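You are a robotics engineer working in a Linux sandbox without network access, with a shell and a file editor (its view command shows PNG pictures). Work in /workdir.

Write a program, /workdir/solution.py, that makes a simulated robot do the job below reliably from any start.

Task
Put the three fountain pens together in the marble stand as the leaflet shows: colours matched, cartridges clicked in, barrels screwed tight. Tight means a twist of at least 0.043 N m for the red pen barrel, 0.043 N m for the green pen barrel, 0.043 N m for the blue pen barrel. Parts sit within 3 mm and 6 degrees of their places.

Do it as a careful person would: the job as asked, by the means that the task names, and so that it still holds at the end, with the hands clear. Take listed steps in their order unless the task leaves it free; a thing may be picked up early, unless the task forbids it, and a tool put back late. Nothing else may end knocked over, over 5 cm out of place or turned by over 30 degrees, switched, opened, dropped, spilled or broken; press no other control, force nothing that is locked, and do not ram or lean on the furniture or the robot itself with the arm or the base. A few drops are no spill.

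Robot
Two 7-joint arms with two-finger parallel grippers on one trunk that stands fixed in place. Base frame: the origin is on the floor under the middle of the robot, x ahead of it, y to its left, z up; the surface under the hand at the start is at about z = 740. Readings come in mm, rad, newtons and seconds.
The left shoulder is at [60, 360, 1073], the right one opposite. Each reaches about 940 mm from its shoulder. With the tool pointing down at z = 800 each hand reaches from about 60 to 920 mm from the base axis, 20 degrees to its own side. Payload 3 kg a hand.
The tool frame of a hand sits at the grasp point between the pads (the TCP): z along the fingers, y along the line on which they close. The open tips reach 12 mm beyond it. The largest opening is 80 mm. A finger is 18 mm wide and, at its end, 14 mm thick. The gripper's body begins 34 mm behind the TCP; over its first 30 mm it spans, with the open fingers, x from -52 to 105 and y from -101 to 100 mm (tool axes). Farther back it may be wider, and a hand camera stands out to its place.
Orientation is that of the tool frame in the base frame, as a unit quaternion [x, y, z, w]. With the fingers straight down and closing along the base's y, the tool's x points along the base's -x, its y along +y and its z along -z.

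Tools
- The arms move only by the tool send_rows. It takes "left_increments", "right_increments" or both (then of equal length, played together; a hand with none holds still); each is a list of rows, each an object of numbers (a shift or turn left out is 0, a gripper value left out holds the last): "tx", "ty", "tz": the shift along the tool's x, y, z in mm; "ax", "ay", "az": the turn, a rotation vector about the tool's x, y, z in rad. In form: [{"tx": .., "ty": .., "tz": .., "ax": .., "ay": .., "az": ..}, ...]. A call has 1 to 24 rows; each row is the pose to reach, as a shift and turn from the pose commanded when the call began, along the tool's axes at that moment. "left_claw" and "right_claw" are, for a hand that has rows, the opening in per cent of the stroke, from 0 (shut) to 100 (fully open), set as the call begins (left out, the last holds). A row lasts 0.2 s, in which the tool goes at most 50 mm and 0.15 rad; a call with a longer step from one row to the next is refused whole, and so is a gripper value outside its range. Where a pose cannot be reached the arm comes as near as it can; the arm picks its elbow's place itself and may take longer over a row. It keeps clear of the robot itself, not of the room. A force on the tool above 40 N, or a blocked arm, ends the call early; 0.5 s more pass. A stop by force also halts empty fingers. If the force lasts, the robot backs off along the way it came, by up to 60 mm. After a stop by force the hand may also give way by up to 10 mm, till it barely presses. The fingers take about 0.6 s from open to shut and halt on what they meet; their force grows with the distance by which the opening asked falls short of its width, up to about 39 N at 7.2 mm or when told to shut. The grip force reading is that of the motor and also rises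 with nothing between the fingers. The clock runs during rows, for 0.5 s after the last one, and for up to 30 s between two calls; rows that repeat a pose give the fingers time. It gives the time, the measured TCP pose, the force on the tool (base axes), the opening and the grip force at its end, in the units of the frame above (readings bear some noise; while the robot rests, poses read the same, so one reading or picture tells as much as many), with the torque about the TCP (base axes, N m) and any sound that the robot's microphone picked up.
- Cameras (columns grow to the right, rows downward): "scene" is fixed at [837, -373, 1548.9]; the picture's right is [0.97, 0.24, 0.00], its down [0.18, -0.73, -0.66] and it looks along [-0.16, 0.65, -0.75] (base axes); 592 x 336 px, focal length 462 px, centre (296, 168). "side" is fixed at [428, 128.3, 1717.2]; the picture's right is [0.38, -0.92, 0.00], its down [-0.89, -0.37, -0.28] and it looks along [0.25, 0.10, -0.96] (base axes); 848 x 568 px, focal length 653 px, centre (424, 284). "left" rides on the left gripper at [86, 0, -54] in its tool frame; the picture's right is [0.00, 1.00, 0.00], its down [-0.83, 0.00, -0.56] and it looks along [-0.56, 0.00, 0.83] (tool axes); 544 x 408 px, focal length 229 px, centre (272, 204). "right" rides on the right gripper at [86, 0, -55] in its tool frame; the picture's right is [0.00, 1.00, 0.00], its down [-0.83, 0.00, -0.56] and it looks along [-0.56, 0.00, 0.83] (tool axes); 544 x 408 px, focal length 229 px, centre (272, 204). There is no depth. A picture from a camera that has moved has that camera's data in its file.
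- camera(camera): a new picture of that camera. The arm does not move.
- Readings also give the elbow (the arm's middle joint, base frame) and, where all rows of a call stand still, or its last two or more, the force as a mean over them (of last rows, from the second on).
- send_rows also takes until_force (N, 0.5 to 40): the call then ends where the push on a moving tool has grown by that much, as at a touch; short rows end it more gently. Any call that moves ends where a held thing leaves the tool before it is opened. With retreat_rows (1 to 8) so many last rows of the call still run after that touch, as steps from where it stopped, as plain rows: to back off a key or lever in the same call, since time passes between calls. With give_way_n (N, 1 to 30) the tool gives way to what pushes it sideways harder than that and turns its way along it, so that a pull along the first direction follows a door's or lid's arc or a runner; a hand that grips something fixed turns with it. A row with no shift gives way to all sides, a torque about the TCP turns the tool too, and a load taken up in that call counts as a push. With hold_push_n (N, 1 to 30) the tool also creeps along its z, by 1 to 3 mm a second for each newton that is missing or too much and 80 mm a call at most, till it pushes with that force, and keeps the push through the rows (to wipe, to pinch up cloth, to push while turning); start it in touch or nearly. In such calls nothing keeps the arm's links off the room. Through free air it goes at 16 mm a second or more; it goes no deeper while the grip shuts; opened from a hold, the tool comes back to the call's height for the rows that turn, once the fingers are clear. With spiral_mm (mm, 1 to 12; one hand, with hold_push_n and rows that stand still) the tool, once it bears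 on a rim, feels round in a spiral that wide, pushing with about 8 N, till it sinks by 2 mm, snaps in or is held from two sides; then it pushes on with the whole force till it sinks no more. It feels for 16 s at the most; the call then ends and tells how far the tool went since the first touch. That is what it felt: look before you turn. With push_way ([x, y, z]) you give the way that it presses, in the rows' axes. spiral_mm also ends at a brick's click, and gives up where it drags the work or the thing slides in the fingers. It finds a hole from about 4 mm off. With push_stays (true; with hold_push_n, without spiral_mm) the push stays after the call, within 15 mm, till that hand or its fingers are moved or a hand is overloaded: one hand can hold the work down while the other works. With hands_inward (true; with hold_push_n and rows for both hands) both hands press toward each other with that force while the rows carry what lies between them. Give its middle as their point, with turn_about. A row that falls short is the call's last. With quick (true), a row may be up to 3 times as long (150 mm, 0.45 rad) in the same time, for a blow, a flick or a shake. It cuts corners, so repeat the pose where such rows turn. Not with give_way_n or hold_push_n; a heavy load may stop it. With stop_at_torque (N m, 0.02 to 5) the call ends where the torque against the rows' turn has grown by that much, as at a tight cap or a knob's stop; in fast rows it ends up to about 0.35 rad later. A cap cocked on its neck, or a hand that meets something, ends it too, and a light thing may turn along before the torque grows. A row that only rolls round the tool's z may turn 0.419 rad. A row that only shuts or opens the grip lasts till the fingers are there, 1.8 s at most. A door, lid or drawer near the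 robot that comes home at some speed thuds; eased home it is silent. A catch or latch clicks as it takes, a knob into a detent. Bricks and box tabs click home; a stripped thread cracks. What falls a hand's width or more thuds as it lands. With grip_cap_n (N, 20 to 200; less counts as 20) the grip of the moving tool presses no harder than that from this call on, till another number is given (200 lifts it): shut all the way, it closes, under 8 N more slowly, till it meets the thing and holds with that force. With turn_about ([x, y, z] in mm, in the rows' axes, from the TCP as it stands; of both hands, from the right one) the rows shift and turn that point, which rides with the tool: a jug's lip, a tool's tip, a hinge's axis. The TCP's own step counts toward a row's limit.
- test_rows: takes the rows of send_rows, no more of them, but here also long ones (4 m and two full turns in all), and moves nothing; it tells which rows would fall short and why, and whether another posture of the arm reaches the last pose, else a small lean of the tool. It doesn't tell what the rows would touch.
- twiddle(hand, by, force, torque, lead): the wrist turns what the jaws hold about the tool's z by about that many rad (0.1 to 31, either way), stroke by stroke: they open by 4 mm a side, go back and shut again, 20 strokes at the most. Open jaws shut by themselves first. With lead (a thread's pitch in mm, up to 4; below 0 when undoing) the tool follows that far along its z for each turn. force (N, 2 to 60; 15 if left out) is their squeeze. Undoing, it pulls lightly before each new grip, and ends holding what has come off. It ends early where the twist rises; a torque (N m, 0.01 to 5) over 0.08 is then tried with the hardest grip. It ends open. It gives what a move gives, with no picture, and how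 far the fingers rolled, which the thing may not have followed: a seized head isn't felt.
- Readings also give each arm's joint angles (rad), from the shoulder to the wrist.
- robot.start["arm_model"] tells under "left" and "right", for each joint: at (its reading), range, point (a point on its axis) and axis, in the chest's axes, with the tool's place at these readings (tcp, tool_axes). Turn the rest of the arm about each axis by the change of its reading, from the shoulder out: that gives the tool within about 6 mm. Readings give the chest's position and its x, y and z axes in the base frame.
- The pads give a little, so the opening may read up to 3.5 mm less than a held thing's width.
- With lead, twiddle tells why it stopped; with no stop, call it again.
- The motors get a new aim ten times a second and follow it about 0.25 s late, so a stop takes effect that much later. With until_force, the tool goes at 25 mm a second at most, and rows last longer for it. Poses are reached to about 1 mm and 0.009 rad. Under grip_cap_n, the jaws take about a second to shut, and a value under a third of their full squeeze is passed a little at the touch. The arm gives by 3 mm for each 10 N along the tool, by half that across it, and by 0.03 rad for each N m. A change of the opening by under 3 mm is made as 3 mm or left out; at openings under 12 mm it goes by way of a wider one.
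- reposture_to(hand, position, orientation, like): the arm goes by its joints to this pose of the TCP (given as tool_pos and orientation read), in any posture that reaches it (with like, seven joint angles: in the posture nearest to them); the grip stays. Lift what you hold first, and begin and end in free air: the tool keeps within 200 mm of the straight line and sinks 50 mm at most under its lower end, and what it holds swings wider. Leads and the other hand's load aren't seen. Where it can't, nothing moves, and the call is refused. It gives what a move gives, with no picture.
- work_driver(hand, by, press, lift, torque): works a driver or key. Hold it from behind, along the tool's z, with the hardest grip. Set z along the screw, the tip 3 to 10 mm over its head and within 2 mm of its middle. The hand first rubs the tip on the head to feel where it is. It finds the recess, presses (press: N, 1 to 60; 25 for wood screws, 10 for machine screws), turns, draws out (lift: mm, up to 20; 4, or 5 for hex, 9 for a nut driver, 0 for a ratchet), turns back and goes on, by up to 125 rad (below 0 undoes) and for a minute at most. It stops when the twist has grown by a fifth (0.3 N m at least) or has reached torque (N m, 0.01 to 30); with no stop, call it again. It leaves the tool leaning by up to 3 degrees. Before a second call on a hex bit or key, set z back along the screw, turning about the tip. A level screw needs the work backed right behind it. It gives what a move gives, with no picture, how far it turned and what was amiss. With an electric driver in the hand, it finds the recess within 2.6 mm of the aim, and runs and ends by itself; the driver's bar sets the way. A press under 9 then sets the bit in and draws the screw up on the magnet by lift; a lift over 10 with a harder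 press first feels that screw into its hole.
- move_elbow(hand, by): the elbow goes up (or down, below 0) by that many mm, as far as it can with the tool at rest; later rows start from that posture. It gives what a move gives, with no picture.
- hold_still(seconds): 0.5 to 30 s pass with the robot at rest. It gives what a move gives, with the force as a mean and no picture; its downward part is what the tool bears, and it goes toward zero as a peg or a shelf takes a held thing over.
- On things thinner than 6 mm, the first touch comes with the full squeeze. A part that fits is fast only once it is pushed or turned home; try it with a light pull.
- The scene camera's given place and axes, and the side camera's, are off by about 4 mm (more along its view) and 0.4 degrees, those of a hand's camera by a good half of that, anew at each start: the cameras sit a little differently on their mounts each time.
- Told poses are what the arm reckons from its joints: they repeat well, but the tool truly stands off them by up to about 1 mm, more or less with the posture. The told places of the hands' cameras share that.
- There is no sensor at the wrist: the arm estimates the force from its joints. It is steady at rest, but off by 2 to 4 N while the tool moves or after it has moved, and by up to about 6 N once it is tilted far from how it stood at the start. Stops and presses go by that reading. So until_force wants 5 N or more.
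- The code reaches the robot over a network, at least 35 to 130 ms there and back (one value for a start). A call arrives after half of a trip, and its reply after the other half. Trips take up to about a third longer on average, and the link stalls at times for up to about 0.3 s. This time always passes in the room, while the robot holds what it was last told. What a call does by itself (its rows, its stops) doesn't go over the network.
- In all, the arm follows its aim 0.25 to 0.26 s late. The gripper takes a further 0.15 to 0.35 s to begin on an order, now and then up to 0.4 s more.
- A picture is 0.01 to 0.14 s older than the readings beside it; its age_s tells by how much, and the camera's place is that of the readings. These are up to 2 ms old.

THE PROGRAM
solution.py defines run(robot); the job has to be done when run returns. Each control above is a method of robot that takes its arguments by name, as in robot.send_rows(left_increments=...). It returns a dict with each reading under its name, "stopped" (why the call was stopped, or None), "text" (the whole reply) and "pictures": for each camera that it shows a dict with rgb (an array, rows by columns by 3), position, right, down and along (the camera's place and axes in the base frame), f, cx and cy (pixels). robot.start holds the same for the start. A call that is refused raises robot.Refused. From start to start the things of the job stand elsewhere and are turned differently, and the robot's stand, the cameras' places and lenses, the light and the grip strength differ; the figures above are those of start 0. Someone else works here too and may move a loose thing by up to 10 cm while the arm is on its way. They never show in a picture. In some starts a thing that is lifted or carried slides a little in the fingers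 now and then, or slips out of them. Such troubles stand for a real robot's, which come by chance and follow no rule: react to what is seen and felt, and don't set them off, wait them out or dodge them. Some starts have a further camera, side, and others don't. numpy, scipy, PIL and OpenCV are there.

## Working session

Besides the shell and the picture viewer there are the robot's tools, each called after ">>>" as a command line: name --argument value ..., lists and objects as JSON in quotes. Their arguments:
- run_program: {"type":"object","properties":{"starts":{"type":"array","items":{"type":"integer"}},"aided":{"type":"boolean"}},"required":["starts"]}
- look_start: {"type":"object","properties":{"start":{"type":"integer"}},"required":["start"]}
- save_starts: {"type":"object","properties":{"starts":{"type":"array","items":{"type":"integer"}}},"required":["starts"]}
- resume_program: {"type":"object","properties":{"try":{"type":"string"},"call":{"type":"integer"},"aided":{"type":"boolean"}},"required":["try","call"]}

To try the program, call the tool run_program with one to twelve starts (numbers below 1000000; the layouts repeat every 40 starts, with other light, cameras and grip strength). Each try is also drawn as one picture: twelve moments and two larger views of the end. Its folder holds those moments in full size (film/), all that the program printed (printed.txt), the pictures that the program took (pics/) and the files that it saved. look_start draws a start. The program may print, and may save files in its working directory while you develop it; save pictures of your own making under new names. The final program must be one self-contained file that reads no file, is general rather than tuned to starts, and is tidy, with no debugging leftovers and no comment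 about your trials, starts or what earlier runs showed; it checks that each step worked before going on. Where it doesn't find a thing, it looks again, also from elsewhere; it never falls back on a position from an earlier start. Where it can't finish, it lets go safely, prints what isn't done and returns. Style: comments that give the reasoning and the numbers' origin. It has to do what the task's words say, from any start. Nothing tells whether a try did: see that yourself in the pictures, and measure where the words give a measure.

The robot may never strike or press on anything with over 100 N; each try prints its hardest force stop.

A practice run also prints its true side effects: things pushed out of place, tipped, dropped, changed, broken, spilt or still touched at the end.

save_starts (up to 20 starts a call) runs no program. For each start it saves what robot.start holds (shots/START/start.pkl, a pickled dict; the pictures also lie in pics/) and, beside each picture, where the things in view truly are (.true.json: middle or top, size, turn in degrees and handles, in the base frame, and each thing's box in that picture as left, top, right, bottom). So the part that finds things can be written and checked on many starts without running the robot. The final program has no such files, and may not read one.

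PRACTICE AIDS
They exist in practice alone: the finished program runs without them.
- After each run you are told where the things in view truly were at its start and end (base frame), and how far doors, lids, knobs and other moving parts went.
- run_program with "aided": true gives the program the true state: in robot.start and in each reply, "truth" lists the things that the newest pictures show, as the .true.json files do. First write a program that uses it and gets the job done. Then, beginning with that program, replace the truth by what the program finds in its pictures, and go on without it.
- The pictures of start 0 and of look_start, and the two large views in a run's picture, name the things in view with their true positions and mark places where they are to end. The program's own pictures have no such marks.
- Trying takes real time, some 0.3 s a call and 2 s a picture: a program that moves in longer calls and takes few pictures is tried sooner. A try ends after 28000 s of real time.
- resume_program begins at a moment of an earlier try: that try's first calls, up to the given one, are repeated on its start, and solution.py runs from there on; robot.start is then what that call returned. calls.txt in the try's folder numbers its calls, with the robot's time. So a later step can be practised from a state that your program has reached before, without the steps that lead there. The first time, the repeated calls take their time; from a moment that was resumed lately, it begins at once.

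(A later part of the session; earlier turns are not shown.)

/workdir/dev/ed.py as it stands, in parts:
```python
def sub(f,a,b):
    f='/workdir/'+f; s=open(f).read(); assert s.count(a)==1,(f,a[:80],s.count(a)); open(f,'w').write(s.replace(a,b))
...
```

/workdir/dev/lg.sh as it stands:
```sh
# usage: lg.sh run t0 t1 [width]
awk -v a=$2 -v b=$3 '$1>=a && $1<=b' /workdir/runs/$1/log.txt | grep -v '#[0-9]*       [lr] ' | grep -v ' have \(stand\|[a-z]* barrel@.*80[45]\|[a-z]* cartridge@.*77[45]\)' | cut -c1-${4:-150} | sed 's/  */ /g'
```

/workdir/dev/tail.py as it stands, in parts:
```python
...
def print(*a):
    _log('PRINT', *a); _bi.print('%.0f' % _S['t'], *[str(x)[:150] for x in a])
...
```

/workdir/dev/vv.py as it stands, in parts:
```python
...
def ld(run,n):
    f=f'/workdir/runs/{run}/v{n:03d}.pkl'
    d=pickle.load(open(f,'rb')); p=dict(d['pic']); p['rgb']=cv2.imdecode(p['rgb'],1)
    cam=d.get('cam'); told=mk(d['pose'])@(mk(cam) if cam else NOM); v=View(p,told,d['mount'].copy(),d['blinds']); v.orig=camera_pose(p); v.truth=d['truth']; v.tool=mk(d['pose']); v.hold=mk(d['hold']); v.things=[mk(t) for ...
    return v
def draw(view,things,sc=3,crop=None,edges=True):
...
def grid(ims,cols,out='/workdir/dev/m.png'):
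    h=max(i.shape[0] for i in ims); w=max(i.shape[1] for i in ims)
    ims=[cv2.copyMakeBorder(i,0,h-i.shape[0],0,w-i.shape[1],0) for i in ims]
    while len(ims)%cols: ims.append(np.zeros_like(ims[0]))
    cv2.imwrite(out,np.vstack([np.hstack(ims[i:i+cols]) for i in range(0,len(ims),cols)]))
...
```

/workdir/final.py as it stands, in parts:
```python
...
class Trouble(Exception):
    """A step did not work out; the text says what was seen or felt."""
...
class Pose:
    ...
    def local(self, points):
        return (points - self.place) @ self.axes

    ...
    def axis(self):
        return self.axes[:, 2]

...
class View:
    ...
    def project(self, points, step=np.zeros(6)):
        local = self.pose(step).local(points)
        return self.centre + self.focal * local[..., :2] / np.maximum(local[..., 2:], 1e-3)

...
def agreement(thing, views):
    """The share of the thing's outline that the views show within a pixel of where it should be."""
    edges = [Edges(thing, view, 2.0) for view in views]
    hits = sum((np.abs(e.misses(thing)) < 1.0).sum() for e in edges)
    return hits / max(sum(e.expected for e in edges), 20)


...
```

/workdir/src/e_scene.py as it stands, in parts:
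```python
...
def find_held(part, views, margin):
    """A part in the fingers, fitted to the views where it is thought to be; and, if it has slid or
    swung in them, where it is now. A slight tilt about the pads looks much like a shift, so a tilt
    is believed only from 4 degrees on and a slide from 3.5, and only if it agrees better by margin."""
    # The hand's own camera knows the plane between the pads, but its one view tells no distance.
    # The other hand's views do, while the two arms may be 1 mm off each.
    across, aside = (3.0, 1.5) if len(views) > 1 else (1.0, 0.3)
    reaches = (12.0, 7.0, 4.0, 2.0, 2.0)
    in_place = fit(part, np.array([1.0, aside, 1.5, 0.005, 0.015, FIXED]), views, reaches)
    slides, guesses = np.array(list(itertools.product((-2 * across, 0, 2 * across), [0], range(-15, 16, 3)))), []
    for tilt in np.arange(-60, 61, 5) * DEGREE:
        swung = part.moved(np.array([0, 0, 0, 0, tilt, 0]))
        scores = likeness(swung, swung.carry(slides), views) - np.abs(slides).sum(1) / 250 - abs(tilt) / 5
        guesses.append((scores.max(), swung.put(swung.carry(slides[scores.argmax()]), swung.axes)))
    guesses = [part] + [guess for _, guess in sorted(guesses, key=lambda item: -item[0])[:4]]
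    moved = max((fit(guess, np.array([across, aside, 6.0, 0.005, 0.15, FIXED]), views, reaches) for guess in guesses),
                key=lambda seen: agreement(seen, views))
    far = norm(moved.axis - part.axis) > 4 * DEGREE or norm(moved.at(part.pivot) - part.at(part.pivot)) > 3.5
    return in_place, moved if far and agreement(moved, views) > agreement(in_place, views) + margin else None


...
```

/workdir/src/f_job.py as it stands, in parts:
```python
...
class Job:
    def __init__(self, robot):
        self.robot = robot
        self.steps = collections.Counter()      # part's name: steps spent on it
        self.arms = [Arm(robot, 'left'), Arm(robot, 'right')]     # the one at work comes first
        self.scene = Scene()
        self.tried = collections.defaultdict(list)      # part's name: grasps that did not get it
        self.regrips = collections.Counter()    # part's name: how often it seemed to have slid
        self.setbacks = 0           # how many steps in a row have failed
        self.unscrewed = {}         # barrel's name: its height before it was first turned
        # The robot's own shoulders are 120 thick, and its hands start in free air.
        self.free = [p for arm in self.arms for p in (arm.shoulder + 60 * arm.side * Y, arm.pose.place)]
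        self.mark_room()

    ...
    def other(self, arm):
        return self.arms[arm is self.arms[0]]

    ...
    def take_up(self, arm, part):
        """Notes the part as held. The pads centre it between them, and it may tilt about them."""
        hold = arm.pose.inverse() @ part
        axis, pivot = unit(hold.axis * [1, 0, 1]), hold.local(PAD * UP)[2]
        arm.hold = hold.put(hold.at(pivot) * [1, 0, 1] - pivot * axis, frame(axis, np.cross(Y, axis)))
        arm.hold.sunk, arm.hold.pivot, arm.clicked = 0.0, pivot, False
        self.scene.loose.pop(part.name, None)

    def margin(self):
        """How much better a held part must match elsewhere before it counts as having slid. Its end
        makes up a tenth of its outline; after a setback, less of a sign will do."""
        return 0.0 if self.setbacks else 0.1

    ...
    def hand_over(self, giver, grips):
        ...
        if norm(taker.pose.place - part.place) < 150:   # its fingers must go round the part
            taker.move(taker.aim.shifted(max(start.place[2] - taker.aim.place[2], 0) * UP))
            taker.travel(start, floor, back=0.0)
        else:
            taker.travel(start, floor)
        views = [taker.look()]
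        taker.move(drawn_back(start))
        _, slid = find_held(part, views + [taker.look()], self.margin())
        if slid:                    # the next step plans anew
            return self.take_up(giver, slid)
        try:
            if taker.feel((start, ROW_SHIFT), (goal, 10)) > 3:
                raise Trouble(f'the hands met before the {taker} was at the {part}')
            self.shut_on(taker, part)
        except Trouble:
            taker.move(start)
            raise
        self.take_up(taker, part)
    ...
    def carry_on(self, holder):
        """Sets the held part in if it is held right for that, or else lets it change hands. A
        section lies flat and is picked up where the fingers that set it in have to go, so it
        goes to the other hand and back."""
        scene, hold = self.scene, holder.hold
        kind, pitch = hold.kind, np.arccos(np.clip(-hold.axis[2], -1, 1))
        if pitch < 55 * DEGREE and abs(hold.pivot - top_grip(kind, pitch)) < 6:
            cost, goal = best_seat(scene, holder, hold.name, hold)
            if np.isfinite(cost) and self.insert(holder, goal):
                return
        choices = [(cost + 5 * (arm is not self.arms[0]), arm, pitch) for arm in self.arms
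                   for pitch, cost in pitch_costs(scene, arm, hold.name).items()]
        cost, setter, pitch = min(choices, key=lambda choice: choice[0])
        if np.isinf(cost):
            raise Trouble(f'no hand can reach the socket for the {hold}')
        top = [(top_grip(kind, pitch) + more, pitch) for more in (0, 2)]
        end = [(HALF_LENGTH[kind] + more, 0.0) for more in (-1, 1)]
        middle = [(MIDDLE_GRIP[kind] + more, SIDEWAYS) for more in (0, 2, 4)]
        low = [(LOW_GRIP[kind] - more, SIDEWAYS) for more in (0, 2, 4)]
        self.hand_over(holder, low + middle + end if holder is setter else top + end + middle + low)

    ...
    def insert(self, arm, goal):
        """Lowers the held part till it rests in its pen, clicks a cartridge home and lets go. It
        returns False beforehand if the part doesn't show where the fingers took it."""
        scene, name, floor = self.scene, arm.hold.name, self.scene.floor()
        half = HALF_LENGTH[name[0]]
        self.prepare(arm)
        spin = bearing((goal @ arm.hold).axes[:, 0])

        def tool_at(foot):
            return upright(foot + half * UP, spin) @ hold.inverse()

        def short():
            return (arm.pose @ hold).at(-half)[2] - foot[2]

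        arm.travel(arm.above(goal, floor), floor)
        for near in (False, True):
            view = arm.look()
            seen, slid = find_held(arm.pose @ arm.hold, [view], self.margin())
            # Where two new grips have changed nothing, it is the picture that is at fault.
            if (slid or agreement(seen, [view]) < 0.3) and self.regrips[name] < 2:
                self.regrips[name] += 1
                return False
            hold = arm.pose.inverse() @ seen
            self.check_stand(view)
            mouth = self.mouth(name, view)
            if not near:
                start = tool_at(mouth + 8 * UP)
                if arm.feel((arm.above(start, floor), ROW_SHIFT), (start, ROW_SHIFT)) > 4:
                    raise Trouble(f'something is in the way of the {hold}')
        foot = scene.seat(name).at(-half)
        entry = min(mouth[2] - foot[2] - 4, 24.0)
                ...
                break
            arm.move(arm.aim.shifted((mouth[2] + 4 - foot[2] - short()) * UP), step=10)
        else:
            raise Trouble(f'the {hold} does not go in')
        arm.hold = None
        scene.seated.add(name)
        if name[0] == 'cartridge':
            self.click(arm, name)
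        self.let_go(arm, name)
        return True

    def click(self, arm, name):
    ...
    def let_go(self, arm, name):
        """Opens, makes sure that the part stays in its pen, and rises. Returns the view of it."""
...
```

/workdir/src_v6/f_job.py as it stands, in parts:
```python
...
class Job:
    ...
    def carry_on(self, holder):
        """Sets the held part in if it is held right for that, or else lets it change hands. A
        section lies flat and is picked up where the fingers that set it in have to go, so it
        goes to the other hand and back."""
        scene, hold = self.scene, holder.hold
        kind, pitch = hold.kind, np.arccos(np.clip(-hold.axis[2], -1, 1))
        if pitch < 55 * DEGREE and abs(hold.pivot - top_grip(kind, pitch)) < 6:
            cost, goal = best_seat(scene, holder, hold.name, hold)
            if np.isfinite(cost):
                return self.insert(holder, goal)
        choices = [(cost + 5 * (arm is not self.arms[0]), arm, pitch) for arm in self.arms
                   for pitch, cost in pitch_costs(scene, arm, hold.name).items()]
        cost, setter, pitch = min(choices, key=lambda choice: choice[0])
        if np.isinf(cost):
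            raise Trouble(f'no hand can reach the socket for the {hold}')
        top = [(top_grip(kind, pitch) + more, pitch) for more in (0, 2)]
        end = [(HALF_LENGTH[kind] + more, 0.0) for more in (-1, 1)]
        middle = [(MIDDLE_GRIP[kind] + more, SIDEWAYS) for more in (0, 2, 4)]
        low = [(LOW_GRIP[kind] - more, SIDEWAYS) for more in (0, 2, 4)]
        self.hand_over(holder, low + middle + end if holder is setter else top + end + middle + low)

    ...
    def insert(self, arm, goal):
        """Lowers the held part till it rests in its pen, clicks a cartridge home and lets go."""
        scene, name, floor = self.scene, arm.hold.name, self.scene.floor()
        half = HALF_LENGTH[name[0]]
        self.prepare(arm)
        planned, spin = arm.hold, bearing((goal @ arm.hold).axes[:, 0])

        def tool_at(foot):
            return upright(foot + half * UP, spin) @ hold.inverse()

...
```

```bash
cd /workdir && awk '$1>=140 && $1<=175' runs/036_start1117/log.txt | cut -c1-220 | sed 's/  */ /g'
```

```text
 141.8 #86 l send [4, 8.0] [637.4 320.1 791.2] z[ 0. -9. -100.] x[-100. -2. -0.] F [ 0.2 -1.3 0.5] Mz 0.03 w 26.4 elb 326.1 q4 2.09
 141.8 #87 look left v26
 141.8 #87 confirm OK green section@[627.7 318.4 761.5]/[100. -0. 0.] moved [ 0.2 -0.4 0.2] a 0.72 l 0.98 ERR [ 0.7 -0.6 0.5] true [627.0, 319.0, 761.0] tilt 90 yaw -90.0
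 143.5 #88 l send [4, 8.0] [637.9 318.8 765.9] z[ 0. -9. -100.] x[-100. 0. -0.] F [-0.3 -1.1 -1.7] Mz 0.01 w 26.4 elb 326.2 q4 2.07
 144.2 #89 l send [1, 8.0] [638.1 318.7 770.1] z[ 0. -9. -100.] x[-100. 0. -0.] F [-0.8 -0.2 -1.1] Mz -0.05 w 26.4 elb 326.2 q4 2.08
 145.4 #90 l send [1, 0.0] [638. 318.6 770. ] z[ 0. -9. -100.] x[-100. 0. -0.] F [-0.8 -0.4 -1.1] Mz -0.05 w 13.9 elb 326.2 q4 2.07
 145.4 #90 FAULT skew green section true in believed [-3.8 -0.2 -0.4] [ -0. -0. 100.]
 145.4 #90 took green section@[10. 0. 4.8]/[-100. -0. -0.]
 147.1 #91 l send [6] [637.1 319.1 883.7] z[ 0. -9. -100.] x[-100. 0. -0.] F [-1.3 -0.5 0.2] Mz 0.05 w 13.9 elb 334.1 q4 2.12
 147.1 #91 hand_over left hand [[-11.00, 1.57], [-13.00, 1.57], [-15.00, 1.57], [10.00, 1.57]..8]
 147.1 #91 -> plan_meeting [ 641.6 84.5 1019. ] z[-34. -94. -0.] x[ 0. 0. -100.] 0.4s
 149.7 #92 l repo [] [622.6 231.3 909.2] z[-23. -45. -86.] x[-88. 47. -1.] F [ 0. 1.1 -0.3] Mz 0.0 w 13.9 elb 322.7 q4 1.94
 151.5 #93 l repo [] [627.2 143.7 951.3] z[-32. -80. -50.] x[-56. 59. -58.] F [ 1.8 0.9 -1.8] Mz -0.24 w 13.9 elb 315.9 q4 1.79
 153.3 #94 l repo [] [ 642. 84.4 1019. ] z[-34. -94. -0.] x[ 0. 0. -100.] F [ 2.4 3. -2.5] Mz -0.26 w 13.9 elb 316.0 q4 1.67
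 154.0 #95 r send [1, 32.5] [ 449.7 -299.9 1083.6] z[ 0. 0. -100.] x[-100. 0. -0.] F [-1.3 0.1 1.1] Mz 0.0 w 26.1 elb -339.0 q4 2.52
 156.0 #96 r repo [] [ 469.9 -150.7 1043.9] z[-16. 64. -75.] x[-84. -49. -24.] F [ 2.1 0.8 -2.5] Mz 0.06 w 26.1 elb -355.9 q4 2.44
 158.0 #97 r repo [] [ 528.7 -43.7 1030.8] z[ -4. 95. -30.] x[-54. -27. -80.] F [ 1.6 0.5 -1.9] Mz -0.09 w 26.1 elb -319.9 q4 2.29
 159.9 #98 r repo [] [618.3 20.7 998.4] z[34. 94. -0.] x[ -0. -0. -100.] F [4.1 0.4 0.4] Mz 0.3 w 26.1 elb -265.0 q4 2.12
 159.9 #99 look right v27
 160.9 #100 r send [2] [598.4 -35.7 998.4] z[34. 94. -0.] x[ 0. -0. -100.] F [ 3.7 1.4 -0.6] Mz 0.17 w 26.1 elb -288.8 q4 2.26
 160.9 #101 look right v28
 160.9 #101 held [v27, v28] green section@[ 639.5 79.3 1010.2]/[ -0. -0. 100.] off [ 0.8 -0.6 1.3] agree 0.76 ERR [0.5 2.3 2.2] true [639.0, 77.0, 1008.0] tilt 1 yaw 161.0
 166.3 #102 r send [9, 8.0] [639.1 76.5 998.2] z[34. 94. 0.] x[ 0. 0. -100.] F [ 2.4 -1.5 -1. ] Mz 0.22 w 26.1 elb -240.9 q4 1.95
 167.3 #103 r send [2, 8.0] [ 639.8 78.8 1000.3] z[33. 92. 20.] x[ 7. 18. -98.] F [ 2.9 -0.4 -1.2] Mz 0.28 w 26.1 elb -239.9 q4 1.96
 168.4 #104 r send [1, 0.0] [ 639.8 78.9 1000.2] z[33. 92. 20.] x[ 7. 18. -98.] F [ 1.8 2. -0.6] Mz 0.06 w 9.0 elb -239.9 q4 1.96
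 168.4 #104 FAULT skew green section true in believed [ 0.6 0.2 -2.6] [-19. -0. 98.]
 168.4 #104 took green section@[-11. 0. 3.4]/[-100. -0. -0.]
 169.6 #105 l send [1, 32.5] [ 642.5 84.1 1020.3] z[-34. -94. -0.] x[ 0. 0. -100.] F [4.9 1.2 1.7] Mz -0.41 w 25.5 elb 316.1 q4 1.66
 170.5 #106 l send [2] [ 646.8 101.4 1019.9] z[-34. -94. -1.] x[ 0. 1. -100.] F [ 2.4 5.4 -3.1] Mz -0.22 w 26.1 elb 324.0 q4 1.65 stops so far: 1, the hardest at 40 N stopped in row 2 (right hand): the forc
 170.5 #106 PRINT the left hand was stopped: stopped in row 2 (right hand): the force on the tool passed its limit at 40 N (the readings are from after the stop); the commanded pose is now the measured one
 171.2 #107 l send [1, 32.625] [ 647. 99.6 1020.3] z[-34. -94. -1.] x[ 0. 1. -100.] F [ 3.8 4. -2.8] Mz -0.38 w 25.8 elb 323.2 q4 1.65 stops so far: 1, the hardest at 40 N
 172.0 #108 l send [1] [ 647. 99.5 1020.3] z[-34. -94. -1.] x[ 0. 1. -100.] F [ 4. 3.9 -2.6] Mz -0.4 w 25.8 elb 323.2 q4 1.65 stops so far: 1, the hardest at 40 N
 172.7 #109 r send [1, 0.0] [ 640.7 77.9 1000.4] z[33. 92. 20.] x[ 7. 19. -98.] F [ 3.5 -1.2 -0.5] Mz 0.33 w 9.0 elb -241.1 q4 1.96 stops so far: 1, the hardest at 40 N
 173.4 #110 r send [1] [ 640.7 77.7 1000.8] z[34. 92. 20.] x[ 7. 19. -98.] F [ 3.3 -2.1 -0.5] Mz 0.34 w 9.0 elb -241.1 q4 1.96 stops so far: 1, the hardest at 40 N
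 173.4 #110 hand_over right hand [[16.10, 0.00], [18.10, 0.00], [30.00, 0.00], [32.00, 0.00]..10]
 173.4 #110 -> plan_meeting [640. 196.6 998. ] z[ 0. 100. -0.] x[ -0. -0. -100.] 0.4s
```

```bash
cd /workdir/dev && python3 - <<'E'
from vv import *
ims=[]
for run,ns in (('036_start1114',(12,13,14,15,48,49,50,51)),('036_start1127',(32,33,116,117))):
    for n in ns:
        v=ld(run,n); c=v.project(v.other.place).astype(int)
        ims.append(draw(v,[v.other],3,(c[0]-45,c[1]-70,c[0]+45,c[1]+70)))
grid(ims,6)
for run,ns in (('036_start1114',(17,18)),('036_start1114',(19,20)),('036_start1114',(48,49)),('036_start1114',(50,51)),('036_start1114',(45,46))):
    V=[ld(run,n) for n in ns]; p=V[0].other
    a,b=find_held(p,V,-1); print(ns,agreement(a,V),b and (agreement(b,V),p.local(b.place),b.axis@p.axes))
E
awk '$1>=205 && $1<=227' ../runs/036_start1127/log.txt | grep -E "took|hand_over|FAULT" | cut -c1-200
```

```text
(17, 18) 0.8 (np.float64(0.8515625), array([-1.97, -0.48,  5.59]), array([0.14, 0.  , 0.99]))
(19, 20) 0.6066666666666667 (np.float64(0.6381578947368421), array([ 0.8 , -0.07,  5.04]), array([-0.01,  0.  ,  1.  ]))
(48, 49) 0.6615384615384615 None
(50, 51) 0.17142857142857143 (np.float64(0.22297297297297297), array([4.84, 0.66, 9.22]), array([0.36, 0.  , 0.93]))
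(45, 46) 0.3082191780821918 None
 212.8 #128 FAULT skew green section true in believed [-3.3 -0.7  0.2] [  0.   0. 100.]
 212.8 #128   took green section@[-6.7 -0.   0.4]/[67.  0. 74.]
 214.7 #129 hand_over left hand [[17.78, 0.21], [19.78, 0.21], [30.00, 0.00], [32.00, 0.00]..10]
 226.2 #139   took green section@[-10.7   0.   -0.3]/[69. -0. 72.]
 226.2 #139 hand_over left hand [[17.78, 0.21], [19.78, 0.21], [30.00, 0.00], [32.00, 0.00]..10]
```

View /workdir/dev/m.png

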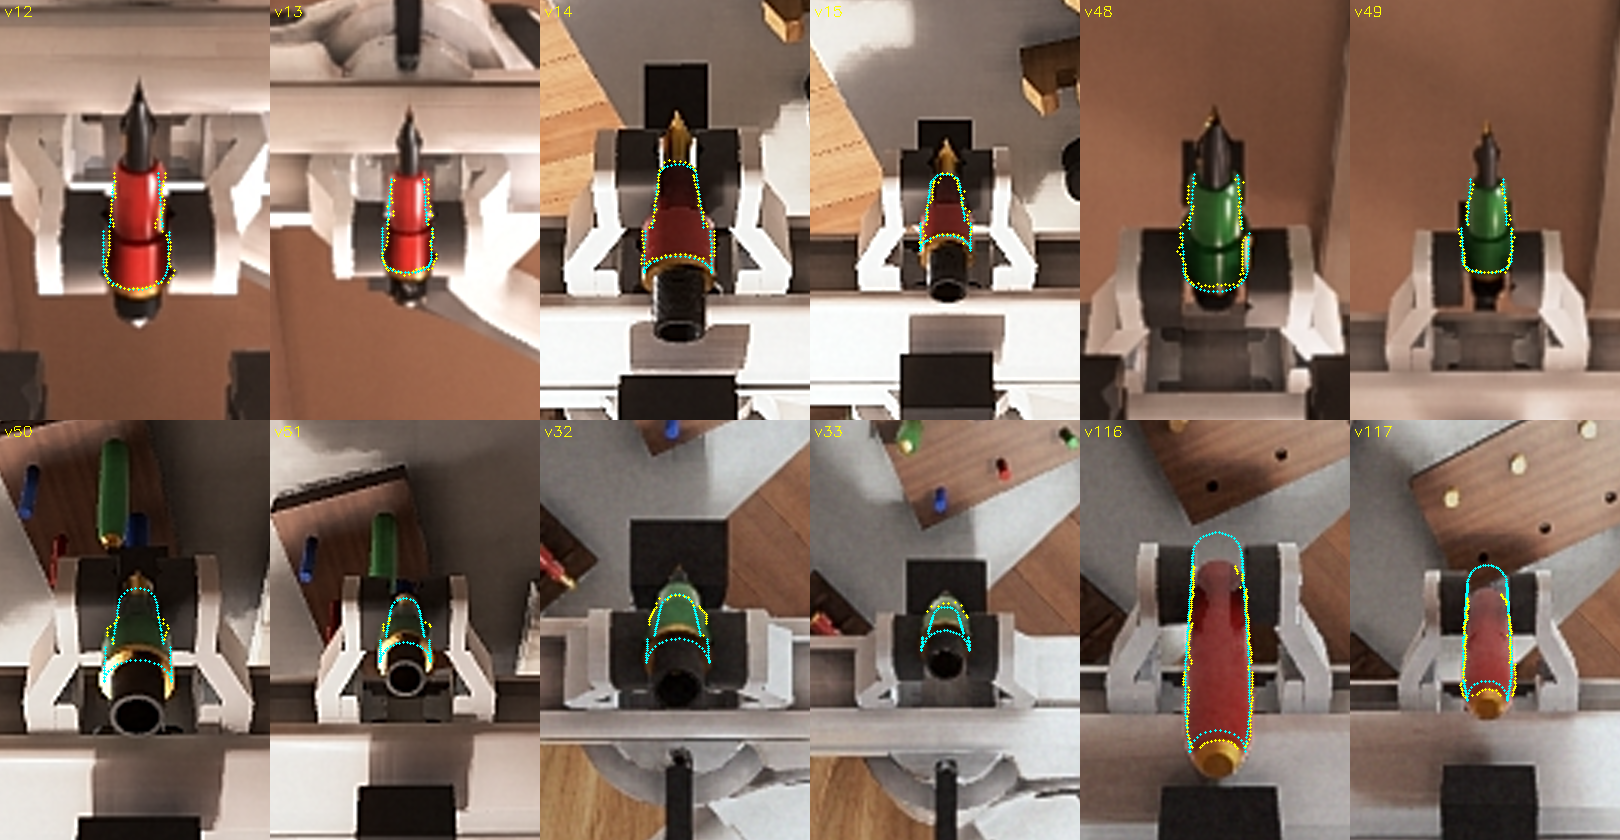

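```bash
cd /workdir && cat > /tmp/e4.py <<'E'
import sys; sys.path.insert(0,'/workdir/dev')
from ed import *
S='src/e_scene.py'; J='src/f_job.py'; A='src/d_arm.py'
sub(S,'''    is believed only from 4 degrees on and a slide from 3.5, and only if it agrees better by margin."""''',
'''    is believed only from 4 degrees on and a slide from 3.5, and only if two thirds of the outline
    agree, which is more than before by margin."""''')
sub(S,'''    return in_place, moved if far and agreement(moved, views) > agreement(in_place, views) + margin else None
''','''    believed = far and agreement(moved, views) > max(agreement(in_place, views) + margin, 2 / 3)
    return in_place, moved if believed else None
''')
sub(J,'''            # Where two new grips have changed nothing, it is the picture that is at fault.
            if (slid or agreement(seen, [view]) < 0.3) and self.regrips[name] < 2:
                self.regrips[name] += 1
                return False
''','''            if agreement(slid or seen, [view]) < 0.25:
                raise Trouble(f'the {seen} does not show in the {arm}')
            if slid and self.slides[name] < 3:      # by then it is the picture that is at fault
                self.slides[name] += 1
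                return self.take_up(arm, slid)      # the next step plans anew
''')
sub(J,'''self.regrips = collections.Counter()    #''','''self.slides = collections.Counter()     #''')
sub(J,'''        """Lowers the held part till it rests in its pen, clicks a cartridge home and lets go. It
        returns False beforehand if the part doesn't show where the fingers took it."""''',
'''        """Lowers the held part till it rests in its pen, clicks a cartridge home and lets go."""''')
sub(J,'''            if np.isfinite(cost) and self.insert(holder, goal):
                return
''','''            if np.isfinite(cost):
                return self.insert(holder, goal)
''')
sub(J,'''        self.let_go(arm, name)
        return True
''','''        self.let_go(arm, name)
''')
sub(J,"for more in (-1, 1)]","for more in (-1, 1, 3)]")
sub(J,'''        if slid:                    # the next step plans anew
            return self.take_up(giver, slid)''','''        if slid:
            return self.take_up(giver, slid)        # the next step plans anew''')
E
python3 /tmp/e4.py; sh dev/build.sh dev/fault.py
```

```text
1671 final.py
```

>>> run_program --starts '[1118,1119,1120,1121,1122,1123]'

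```text
start 1118: the program ran to its end; ended at 1239 s after 672 calls; force stops 0; side effects: none; picture: runs/037_start1118/film.png
truly, at the start (base frame, mm): marble pen stand middle [816.0, 357.0, 771.0], turned 95.0 degrees; red nib section middle [627.0, 208.0, 761.0], turned -71.0 degrees; green nib section middle [595.0, 302.0, 761.0], turned -71.0 degrees; blue nib section middle [611.0, 255.0, 761.0], turned -71.0 degrees; red ink cartridge middle [629.0, 54.0, 775.0], turned 169.0 degrees; red pen barrel middle [668.0, -5.0, 805.0], turned 169.0 degrees; green ink cartridge middle [619.0, 5.0, 775.0], turned 169.0 degrees; green pen barrel middle [687.0, 93.0, 805.0], turned 169.0 degrees; blue ink cartridge middle [638.0, 103.0, 775.0], turned 169.0 degrees; blue pen barrel middle [678.0, 44.0, 805.0], turned 169.0 degrees; shop door lever middle [389.0, 572.0, 1021.0], turned to -0.0 degrees (shut 0.0, open 40.0); dispenser cheek middle [705.0, -165.0, 766.0], turned -83.0 degrees; dispenser cheek middle [670.0, -225.0, 766.0], turned -97.0 degrees; tape rail middle [800.0, -200.0, 752.0], turned -95.0 degrees; peg block middle [653.0, 49.0, 759.0], turned -101.0 degrees; spindle knob middle [670.0, -320.0, 756.0], turned -180.0 degrees
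truly, at the end (base frame, mm): marble pen stand middle [816.0, 357.0, 771.0], turned 95.0 degrees; red nib section middle [821.0, 289.0, 797.0], turned -128.0 degrees; green nib section middle [816.0, 357.0, 797.0], turned 144.0 degrees; blue nib section middle [810.0, 424.0, 797.0], turned 144.0 degrees; red ink cartridge middle [821.0, 289.0, 846.0], turned 26.0 degrees; red pen barrel middle [821.0, 289.0, 860.0], turned -1.0 degrees; green ink cartridge middle [816.0, 357.0, 846.0], turned 2.0 degrees; green pen barrel middle [816.0, 357.0, 860.0], turned -132.0 degrees; blue ink cartridge middle [810.0, 424.0, 846.0], turned 119.0 degrees; blue pen barrel middle [810.0, 424.0, 860.0], turned 64.0 degrees; shop door lever middle [389.0, 572.0, 1021.0], turned to -0.0 degrees (shut 0.0, open 40.0); tape spindle middle [670.0, -420.0, 809.0], turned -180.0 degrees; pen rest middle [620.0, 256.0, 749.0], turned -71.0 degrees; spindle knob middle [670.0, -320.0, 756.0], turned -180.0 degrees; dispenser cheek middle [670.0, -225.0, 766.0], turned -97.0 degrees; dispenser cheek middle [705.0, -165.0, 766.0], turned -83.0 degrees
truly, parts that move: shop door lever turns from 0 (shut) to 40 (open) degrees: -0 at the start, -0 to -0 on the way, -0 at the end; shop door turns from 0 (shut) to 100 (open) degrees: 0 at the start, 0 to 0 on the way, 0 at the end
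drop ('section', 'red') [ 639.8  120.2 1009. ]
134 the red section has slipped out of the left hand
drop ('cartridge', 'blue') [808.9 423.5 926.4]
531 the blue cartridge has slipped out of the left hand
862 the green barrel does not sit in its pen
drop ('barrel', 'blue') [810.6 424.8 970.6]
1054 the blue barrel has slipped out of the left hand
1239 all three pens are put together
end t=1239 calls=672 pics=115 real=1017 cpu=75

start 1119: the program ran to its end; ended at 1311 s after 735 calls; force stops 0; side effects: fp section red on the floor; picture: runs/037_start1119/film.png
truly, at the start (base frame, mm): marble pen stand middle [751.0, 1.0, 771.0], turned -103.0 degrees; red nib section middle [730.0, 186.0, 761.0], turned -101.0 degrees; green nib section middle [749.0, 285.0, 761.0], turned -101.0 degrees; blue nib section middle [739.0, 235.0, 761.0], turned -101.0 degrees; red ink cartridge middle [612.0, 55.0, 775.0], turned 179.0 degrees; red pen barrel middle [661.0, 4.0, 805.0], turned 179.0 degrees; green ink cartridge middle [611.0, 5.0, 775.0], turned 179.0 degrees; green pen barrel middle [664.0, 104.0, 805.0], turned 179.0 degrees; blue ink cartridge middle [614.0, 105.0, 775.0], turned 179.0 degrees; blue pen barrel middle [662.0, 54.0, 805.0], turned 179.0 degrees; dispenser cheek middle [670.0, -225.0, 766.0], turned -97.0 degrees; shop door lever middle [389.0, 572.0, 1021.0], turned to -0.0 degrees (shut 0.0, open 40.0); dispenser cheek middle [705.0, -165.0, 766.0], turned -83.0 degrees; spindle knob middle [670.0, -320.0, 756.0], turned 180.0 degrees; tape spindle middle [670.0, -420.0, 809.0], turned 180.0 degrees; peg block middle [637.0, 55.0, 759.0], turned -91.0 degrees
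truly, at the end (base frame, mm): marble pen stand middle [751.0, 1.0, 771.0], turned -103.0 degrees; red nib section middle [619.0, 177.0, 8.0], turned 113.0 degrees; green nib section middle [751.0, 1.0, 797.0], turned 137.0 degrees; blue nib section middle [735.0, -65.0, 797.0], turned 101.0 degrees; red ink cartridge middle [612.0, 56.0, 775.0], turned 178.0 degrees; red pen barrel middle [662.0, 4.0, 805.0], turned 179.0 degrees; green ink cartridge middle [751.0, 1.0, 846.0], turned -7.0 degrees; green pen barrel middle [751.0, 1.0, 860.0], turned 5.0 degrees; blue ink cartridge middle [735.0, -65.0, 846.0], turned 27.0 degrees; blue pen barrel middle [735.0, -65.0, 860.0], turned 35.0 degrees; shop door lever middle [389.0, 572.0, 1021.0], turned to -0.0 degrees (shut 0.0, open 40.0); tape spindle middle [670.0, -420.0, 809.0], turned 180.0 degrees; spindle knob middle [670.0, -320.0, 756.0], turned 180.0 degrees; dispenser cheek middle [670.0, -225.0, 766.0], turned -97.0 degrees; dispenser cheek middle [705.0, -165.0, 766.0], turned -83.0 degrees
truly, parts that move: shop door lever turns from 0 (shut) to 40 (open) degrees: -0 at the start, -0 to -0 on the way, -0 at the end
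drop ('section', 'red') [615.5  78.9 942.1]
246 the red section has slipped out of the left hand
306 the red section is not where it was
353 the red section is not where it was
391 no hand can bring the red section to its socket
442 the red section is not where it was
478 what looked like the red section is something else
588 the blue barrel is not where it was
1095 the red section is not where it was
1128 no hand can bring the red section to its socket
1163 no hand can bring the red section to its socket
1198 no hand can bring the red section to its socket
1242 the red section is not where it was
1284 the red section is not where it was
1311 not done: red section, red cartridge, red barrel
end t=1311 calls=735 pics=153 real=1050 cpu=156

start 1120: the program ran to its end; ended at 1132 s after 618 calls; force stops 0; side effects: none; picture: runs/037_start1120/film.png
truly, at the start (base frame, mm): marble pen stand middle [797.0, 98.0, 771.0], turned 96.0 degrees; red nib section middle [732.0, 311.0, 761.0], turned -104.0 degrees; green nib section middle [756.0, 408.0, 761.0], turned -104.0 degrees; blue nib section middle [744.0, 359.0, 761.0], turned -104.0 degrees; red ink cartridge middle [666.0, 93.0, 775.0], turned -178.0 degrees; red pen barrel middle [718.0, 44.0, 805.0], turned -178.0 degrees; green ink cartridge middle [668.0, 43.0, 775.0], turned -178.0 degrees; green pen barrel middle [714.0, 144.0, 805.0], turned -178.0 degrees; blue ink cartridge middle [664.0, 143.0, 775.0], turned -178.0 degrees; blue pen barrel middle [716.0, 94.0, 805.0], turned -178.0 degrees; shop door lever middle [389.0, 572.0, 1021.0], turned to -0.0 degrees (shut 0.0, open 40.0); tape spindle middle [670.0, -420.0, 809.0], turned -180.0 degrees; orange tape roll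 middle [665.0, -545.0, 747.0], turned -180.0 degrees; teal tape roll middle [665.0, -620.0, 747.0], turned -180.0 degrees; pen rest middle [752.0, 357.0, 749.0], turned -104.0 degrees; peg block middle [691.0, 94.0, 759.0], turned -88.0 degrees
truly, at the end (base frame, mm): marble pen stand middle [797.0, 98.0, 771.0], turned 96.0 degrees; red nib section middle [803.0, 30.0, 797.0], turned 162.0 degrees; green nib section middle [796.0, 98.0, 797.0], turned 146.0 degrees; blue nib section middle [790.0, 166.0, 797.0], turned 137.0 degrees; red ink cartridge middle [803.0, 30.0, 846.0], turned 63.0 degrees; red pen barrel middle [803.0, 30.0, 860.0], turned 18.0 degrees; green ink cartridge middle [796.0, 98.0, 846.0], turned 39.0 degrees; green pen barrel middle [796.0, 98.0, 860.0], turned 82.0 degrees; blue ink cartridge middle [790.0, 166.0, 846.0], turned 47.0 degrees; blue pen barrel middle [790.0, 166.0, 860.0], turned 94.0 degrees; shop door lever middle [389.0, 572.0, 1021.0], turned to -0.0 degrees (shut 0.0, open 40.0); tape spindle middle [670.0, -420.0, 809.0], turned -180.0 degrees; spindle knob middle [670.0, -320.0, 756.0], turned -180.0 degrees; dispenser cheek middle [670.0, -225.0, 766.0], turned -97.0 degrees; dispenser cheek middle [705.0, -165.0, 766.0], turned -83.0 degrees
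truly, parts that move: shop door lever turns from 0 (shut) to 40 (open) degrees: -0 at the start, -0 to -0 on the way, -0 at the end
drop ('cartridge', 'green') [666.7  42.7 925.9]
355 the green cartridge has slipped out of the left hand
drop ('barrel', 'blue') [715.   94.1 970.8]
926 the blue barrel has slipped out of the left hand
1132 all three pens are put together
end t=1132 calls=618 pics=102 real=958 cpu=71

start 1121: the program ran to its end; ended at 1168 s after 672 calls; force stops 0; side effects: none; picture: runs/037_start1121/film.png
truly, at the start (base frame, mm): marble pen stand middle [737.0, 251.0, 771.0], turned 85.0 degrees; red nib section middle [627.0, 165.0, 761.0], turned -93.0 degrees; green nib section middle [632.0, 265.0, 761.0], turned -93.0 degrees; blue nib section middle [630.0, 215.0, 761.0], turned -93.0 degrees; red ink cartridge middle [685.0, 4.0, 775.0], turned -160.0 degrees; red pen barrel middle [749.0, -26.0, 805.0], turned -160.0 degrees; green ink cartridge middle [703.0, -43.0, 775.0], turned -160.0 degrees; green pen barrel middle [715.0, 68.0, 805.0], turned -160.0 degrees; blue ink cartridge middle [668.0, 51.0, 775.0], turned -160.0 degrees; blue pen barrel middle [732.0, 21.0, 805.0], turned -160.0 degrees; shop door lever middle [389.0, 572.0, 1021.0], turned to -0.0 degrees (shut 0.0, open 40.0); teal tape roll middle [665.0, -620.0, 747.0], turned 180.0 degrees; orange tape roll middle [665.0, -545.0, 747.0], turned 180.0 degrees; tape spindle middle [670.0, -420.0, 809.0], turned 180.0 degrees; pen rest middle [638.0, 215.0, 749.0], turned -93.0 degrees; pink tape roll middle [740.0, -620.0, 747.0], turned 180.0 degrees
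truly, at the end (base frame, mm): marble pen stand middle [737.0, 251.0, 771.0], turned 85.0 degrees; red nib section middle [730.0, 183.0, 797.0], turned 129.0 degrees; green nib section middle [677.0, 131.0, 748.0], turned -45.0 degrees; blue nib section middle [743.0, 318.0, 797.0], turned 89.0 degrees; red ink cartridge middle [730.0, 183.0, 846.0], turned 41.0 degrees; red pen barrel middle [730.0, 183.0, 860.0], turned 80.0 degrees; green ink cartridge middle [703.0, -43.0, 775.0], turned -160.0 degrees; green pen barrel middle [715.0, 68.0, 805.0], turned -160.0 degrees; blue ink cartridge middle [743.0, 318.0, 846.0], turned 18.0 degrees; blue pen barrel middle [743.0, 318.0, 860.0], turned 110.0 degrees; shop door lever middle [389.0, 572.0, 1021.0], turned to -0.0 degrees (shut 0.0, open 40.0); tape spindle middle [670.0, -420.0, 809.0], turned 180.0 degrees; spindle knob middle [670.0, -320.0, 756.0], turned 180.0 degrees; dispenser cheek middle [670.0, -225.0, 766.0], turned -97.0 degrees; pen rest middle [638.0, 213.0, 749.0], turned -93.0 degrees; dispenser cheek middle [705.0, -165.0, 766.0], turned -83.0 degrees
truly, parts that move: shop door lever turns from 0 (shut) to 40 (open) degrees: -0 at the start, -0 to -0 on the way, -0 at the end
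drop ('section', 'green') [ 680.1   80.1 1009.4]
189 the green section has slipped out of the left hand
219 no hand can bring the green section to its socket
249 no hand can bring the green section to its socket
280 no hand can bring the green section to its socket
312 no hand can bring the green section to its socket
342 no hand can bring the green section to its socket
drop ('cartridge', 'blue') [704.8 184.1 941.5]
498 the blue cartridge has slipped out of the left hand
drop ('barrel', 'red') [747.9 -25.1 940.1]
625 the red barrel has slipped out of the left hand
1039 no hand can bring the green section to its socket
1066 no hand can bring the green section to its socket
1092 no hand can bring the green section to its socket
1118 no hand can bring the green section to its socket
1145 no hand can bring the green section to its socket
1168 not done: green section, green cartridge, green barrel
end t=1168 calls=672 pics=151 real=1045 cpu=186

start 1122: the program ran to its end; ended at 1494 s after 958 calls; force stops 0; side effects: fp section green on the floor; picture: runs/037_start1122/film.png
truly, at the start (base frame, mm): marble pen stand middle [749.0, 268.0, 771.0], turned -73.0 degrees; red nib section middle [568.0, 249.0, 761.0], turned -93.0 degrees; green nib section middle [573.0, 349.0, 761.0], turned -93.0 degrees; blue nib section middle [570.0, 299.0, 761.0], turned -93.0 degrees; red ink cartridge middle [646.0, 59.0, 775.0], turned -178.0 degrees; red pen barrel middle [697.0, 11.0, 805.0], turned -178.0 degrees; green ink cartridge middle [647.0, 9.0, 775.0], turned -178.0 degrees; green pen barrel middle [695.0, 111.0, 805.0], turned -178.0 degrees; blue ink cartridge middle [645.0, 109.0, 775.0], turned -178.0 degrees; blue pen barrel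 middle [696.0, 61.0, 805.0], turned -178.0 degrees; shop door lever middle [389.0, 572.0, 1021.0], turned to -0.0 degrees (shut 0.0, open 40.0); dispenser cheek middle [670.0, -225.0, 766.0], turned -97.0 degrees; dispenser cheek middle [705.0, -165.0, 766.0], turned -83.0 degrees; peg block middle [671.0, 60.0, 759.0], turned -88.0 degrees; pen rest middle [579.0, 298.0, 749.0], turned -93.0 degrees; shop door middle [100.0, 572.0, 999.0], turned to 0.0 degrees (shut 0.0, open 100.0)
truly, at the end (base frame, mm): marble pen stand middle [749.0, 268.0, 771.0], turned -74.0 degrees; red nib section middle [729.0, 333.0, 797.0], turned -172.0 degrees; green nib section middle [478.0, 378.0, 8.0], turned 75.0 degrees; blue nib section middle [768.0, 203.0, 797.0], turned 126.0 degrees; red ink cartridge middle [729.0, 333.0, 846.0], turned 99.0 degrees; red pen barrel middle [729.0, 333.0, 860.0], turned 125.0 degrees; green ink cartridge middle [647.0, 9.0, 775.0], turned -178.0 degrees; green pen barrel middle [695.0, 111.0, 805.0], turned -178.0 degrees; blue ink cartridge middle [768.0, 203.0, 846.0], turned 37.0 degrees; blue pen barrel middle [768.0, 203.0, 860.0], turned 94.0 degrees; shop door lever middle [389.0, 572.0, 1021.0], turned to -0.0 degrees (shut 0.0, open 40.0); pen rest middle [579.0, 298.0, 749.0], turned -93.0 degrees; tape spindle middle [670.0, -420.0, 809.0], turned 180.0 degrees; spindle knob middle [670.0, -320.0, 756.0], turned 180.0 degrees; dispenser cheek middle [670.0, -225.0, 766.0], turned -97.0 degrees; dispenser cheek middle [705.0, -165.0, 766.0], turned -83.0 degrees
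truly, parts that move: shop door lever turns from 0 (shut) to 40 (open) degrees: -0 at the start, -0 to -0 on the way, -0 at the end; shop door turns from 0 (shut) to 100 (open) degrees: 0 at the start, 0 to 0 on the way, 0 at the end
drop ('section', 'green') [572.  269.4 906.1]
150 the green section has slipped out of the left hand
230 what looked like the green section is something else
310 the green section is nowhere to be seen
370 what looked like the green section is something else
451 the green section is nowhere to be seen
510 what looked like the green section is something else
drop ('barrel', 'blue') [768.  200.1 927.7]
706 the blue barrel has slipped out of the left hand
1135 the green section is nowhere to be seen
1193 what looked like the green section is something else
1268 the green section is nowhere to be seen
1322 what looked like the green section is something else
1399 the green section is nowhere to be seen
1474 the green section is nowhere to be seen
1494 not done: green section, green cartridge, green barrel
end t=1494 calls=958 pics=272 real=1104 cpu=145

start 1123: the program ran to its end; ended at 1152 s after 632 calls; force stops 0; side effects: none; picture: runs/037_start1123/film.png
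truly, at the start (base frame, mm): marble pen stand middle [800.0, 273.0, 771.0], turned 71.0 degrees; red nib section middle [663.0, 353.0, 761.0], turned -97.0 degrees; green nib section middle [676.0, 452.0, 761.0], turned -97.0 degrees; blue nib section middle [669.0, 403.0, 761.0], turned -97.0 degrees; red ink cartridge middle [586.0, 182.0, 775.0], turned 169.0 degrees; red pen barrel middle [625.0, 123.0, 805.0], turned 169.0 degrees; green ink cartridge middle [576.0, 133.0, 775.0], turned 169.0 degrees; green pen barrel middle [645.0, 221.0, 805.0], turned 169.0 degrees; blue ink cartridge middle [596.0, 231.0, 775.0], turned 169.0 degrees; blue pen barrel middle [635.0, 172.0, 805.0], turned 169.0 degrees; shop door lever middle [389.0, 622.0, 1021.0], turned to -0.0 degrees (shut 0.0, open 40.0); dispenser cheek middle [705.0, -115.0, 766.0], turned -83.0 degrees; dispenser cheek middle [670.0, -175.0, 766.0], turned -97.0 degrees; peg block middle [610.0, 177.0, 759.0], turned -101.0 degrees; spindle knob middle [670.0, -270.0, 756.0], turned 180.0 degrees; pen rest middle [678.0, 402.0, 749.0], turned -97.0 degrees
truly, at the end (base frame, mm): marble pen stand middle [800.0, 273.0, 771.0], turned 71.0 degrees; red nib section middle [778.0, 209.0, 797.0], turned 112.0 degrees; green nib section middle [800.0, 273.0, 797.0], turned 150.0 degrees; blue nib section middle [822.0, 338.0, 797.0], turned 147.0 degrees; red ink cartridge middle [778.0, 209.0, 846.0], turned 16.0 degrees; red pen barrel middle [778.0, 209.0, 860.0], turned 18.0 degrees; green ink cartridge middle [800.0, 273.0, 846.0], turned 60.0 degrees; green pen barrel middle [800.0, 273.0, 860.0], turned 65.0 degrees; blue ink cartridge middle [822.0, 338.0, 846.0], turned 104.0 degrees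; blue pen barrel middle [822.0, 338.0, 860.0], turned 8.0 degrees; shop door lever middle [389.0, 622.0, 1021.0], turned to -0.0 degrees (shut 0.0, open 40.0); peg block middle [610.0, 177.0, 759.0], turned -101.0 degrees; tape spindle middle [670.0, -370.0, 809.0], turned 180.0 degrees; dispenser cheek middle [670.0, -175.0, 766.0], turned -97.0 degrees; spindle knob middle [670.0, -270.0, 756.0], turned 180.0 degrees; pen rest middle [682.0, 409.0, 749.0], turned -96.0 degrees
truly, parts that move: shop door lever turns from 0 (shut) to 40 (open) degrees: -0 at the start, -0 to -0 on the way, -0 at the end; shop door turns from 0 (shut) to 100 (open) degrees: 0 at the start, 0 to 0 on the way, 0 at the end
drop ('section', 'red') [689.8 183.8 954.1]
294 the red section has slipped out of the left hand
drop ('cartridge', 'green') [800.6 272.4 925.7]
465 the green cartridge has slipped out of the left hand
drop ('barrel', 'blue') [634.4 172.5 939.9]
556 the blue barrel has slipped out of the left hand
1152 all three pens are put together
end t=1152 calls=632 pics=108 real=969 cpu=93
```

```bash
cd /workdir && sh dev/lg.sh 037_start1119 245 480 150 | grep -v "look " | grep -v "have [a-z]* \(section@.*79[0-9]\|barrel\|cartridge\)" | head -50; sh dev/lg.sh 037_start1121 188 222 150 | grep -v "look " | grep "green sec"; sh dev/lg.sh 037_start1118 850 900 150
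```

```text
 246.2 #141 FAULT drop ('section', 'red') [615.5 78.9 942.1]
 246.2 #144 PRINT the red section has slipped out of the left hand
 254.0 #148 survey
 266.1 #157 examine red section@[ 797.8 -501.8 761.9]/[93. 35. -0.]
 275.4 #159 calibrate right hand
 284.3 #166 mount [-1.4 0.8 4.3] [ 1.7 -0.2 1. ]
 295.4 #174 have red section@[ 803.1 -536.1 748.1]/[-66. -75. 2.] found fallen 
 295.4 #174 pick [section, red]
 295.4 #174 -> plan_fetch [right hand, [8.9 1.8 9.8] z[-98. -20. 2.] x[-14. 62. -77.]] 1.4s
 306.3 #178 confirm NO red section@[ 806.1 -534.9 748.1]/[-64. -77. 2.] moved [ 3. 1.3 -0.1] a 0.27 l 0.45 
 306.3 #178 PRINT the red section is not where it was
 309.6 #182 survey
 324.4 #192 examine red section@[ 796.8 -504.6 762.7]/[94. 34. -0.]
 342.8 #201 have red section@[ 804. -536.4 748.9]/[-64. -77. 0.] found fallen 
 342.8 #201 pick [section, red]
 342.8 #201 -> plan_fetch [right hand, [8.6 1.7 9.8] z[-98. -20. 2.] x[-14. 62. -77.]] 1.4s
 353.4 #205 confirm NO red section@[ 804.2 -535.2 748.9]/[-63. -77. 0.] moved [ 0.3 1.2 -0. ] a 0.30 l 0.52 
 353.4 #205 PRINT the red section is not where it was
 356.7 #209 survey
 372.2 #219 have red section@[ 807.2 -531.6 748.3]/[94. 33. 0.] found fallen 
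 372.2 #219 examine red section@[ 807.2 -531.6 748.3]/[94. 33. 0.]
 390.8 #228 pick [section, red]
 390.8 #228 PRINT no hand can bring the red section to its socket
 399.0 #232 survey
 413.7 #242 have red section@[ 804.1 -534.7 749.1]/[88. 47. 1.] found fallen 
 413.7 #242 examine red section@[ 804.1 -534.7 749.1]/[88. 47. 1.]
 432.3 #251 have red section@[ 803. -536.2 749.1]/[-57. -82. -1.] found fallen 
 432.3 #251 pick [section, red]
 432.3 #251 -> plan_fetch [right hand, [8.7 1.7 9.8] z[-98. -20. 2.] x[-14. 62. -77.]] 1.3s
 442.5 #255 confirm NO red section@[ 803.7 -535.5 749.1]/[-63. -78. -1.] moved [ 0.7 0.7 -0. ] a 0.27 l 0.52 
 442.5 #255 PRINT the red section is not where it was
 445.8 #259 survey
 460.1 #269 have red section@[ 800.8 -514.5 756. ]/[94. 33. 0.] found fallen 
 460.1 #269 examine red section@[ 800.8 -514.5 756. ]/[94. 33. 0.]
 478.5 #278 have red section@[ 800.8 -514.5 756. ]/[94. 33. 0.] fallen 
 478.5 #278 PRINT what looked like the red section is something else
 189.2 #115 PRINT the green section has slipped out of the left hand
 205.1 #126 have green section@[677.7 130.7 747.2]/[74. 67. -4.] found fallen 
 205.1 #126 examine green section@[677.7 130.7 747.2]/[74. 67. -4.]
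 219.2 #132 have green section@[677.9 130. 747.2]/[71. 71. -2.] found fallen 
 219.2 #132 PRINT no hand can bring the green section to its socket
 859.6 #472 let_go left hand [barrel, green]
 860.6 #474 look left v98
 860.6 #474 confirm NO green barrel@[814.7 356.5 862.3]/[ 1. -1. 100.] moved [-0.3 0.2 -0.8] a 0.40 l 0.40 
 860.6 #474 confirm NO green barrel@[812.9 354.7 868.9]/[ -2. -3. 100.] moved [-2.1 -1.6 -0.2] a 0.36 l 0.39 
 860.6 #474 confirm NO green barrel@[812.8 354.5 874.5]/[ -3. -4. 100.] moved [-2.3 -1.8 -0.5] a 0.36 l 0.36 
 860.6 #474 confirm NO green barrel@[812.7 354.4 880.6]/[ -3. -4. 100.] moved [-2.3 -1.8 -0.5] a 0.35 l 0.33 
 861.9 #475 PRINT the green barrel does not sit in its pen
 865.3 #479 survey
 870.2 #482 look left v99
 872.5 #484 look left v100
 876.9 #487 look left v101
 876.9 #487 have blue barrel@[677.9 42.4 807. ]/[ -0. 0. 100.] found 
 876.9 #487 have green barrel@[816.2 356.7 865. ]/[ 0. 0. 100.] found 
 876.9 #487 have blue section@[810.2 424.4 799. ]/[ 0. 0. 100.] 
 876.9 #487 have blue cartridge@[810.2 424.4 848. ]/[ 0. 0. 100.] 
 876.9 #487 have green cartridge@[816.2 356.7 848. ]/[ 0. 0. 100.] 
 876.9 #487 have green section@[816.2 356.7 799. ]/[ 0. 0. 100.] 
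 876.9 #487 have red cartridge@[822.2 289. 848. ]/[ 0. 0. 100.] 
 876.9 #487 have red section@[822.2 289. 799. ]/[ 0. 0. 100.] 
 876.9 #487 have red barrel@[822.2 289. 865. ]/[ 0. 0. 100.] 
 876.9 #487 screw [barrel, green]
 876.9 #487 -> plan_stroke [left hand, [[ 0. 0. 27.4] z[ 0. 0. -100.] x[ 0. -100. 0.], [ 0. 0. 27.4] z[ 0. 0. -100.] x[-13. -99
 885.9 #491 look left v102
 887.7 #493 look left v103
 890.3 #495 look left v104
 890.3 #495 height ('barrel', 'green') 862.86 sunk 0.00
```

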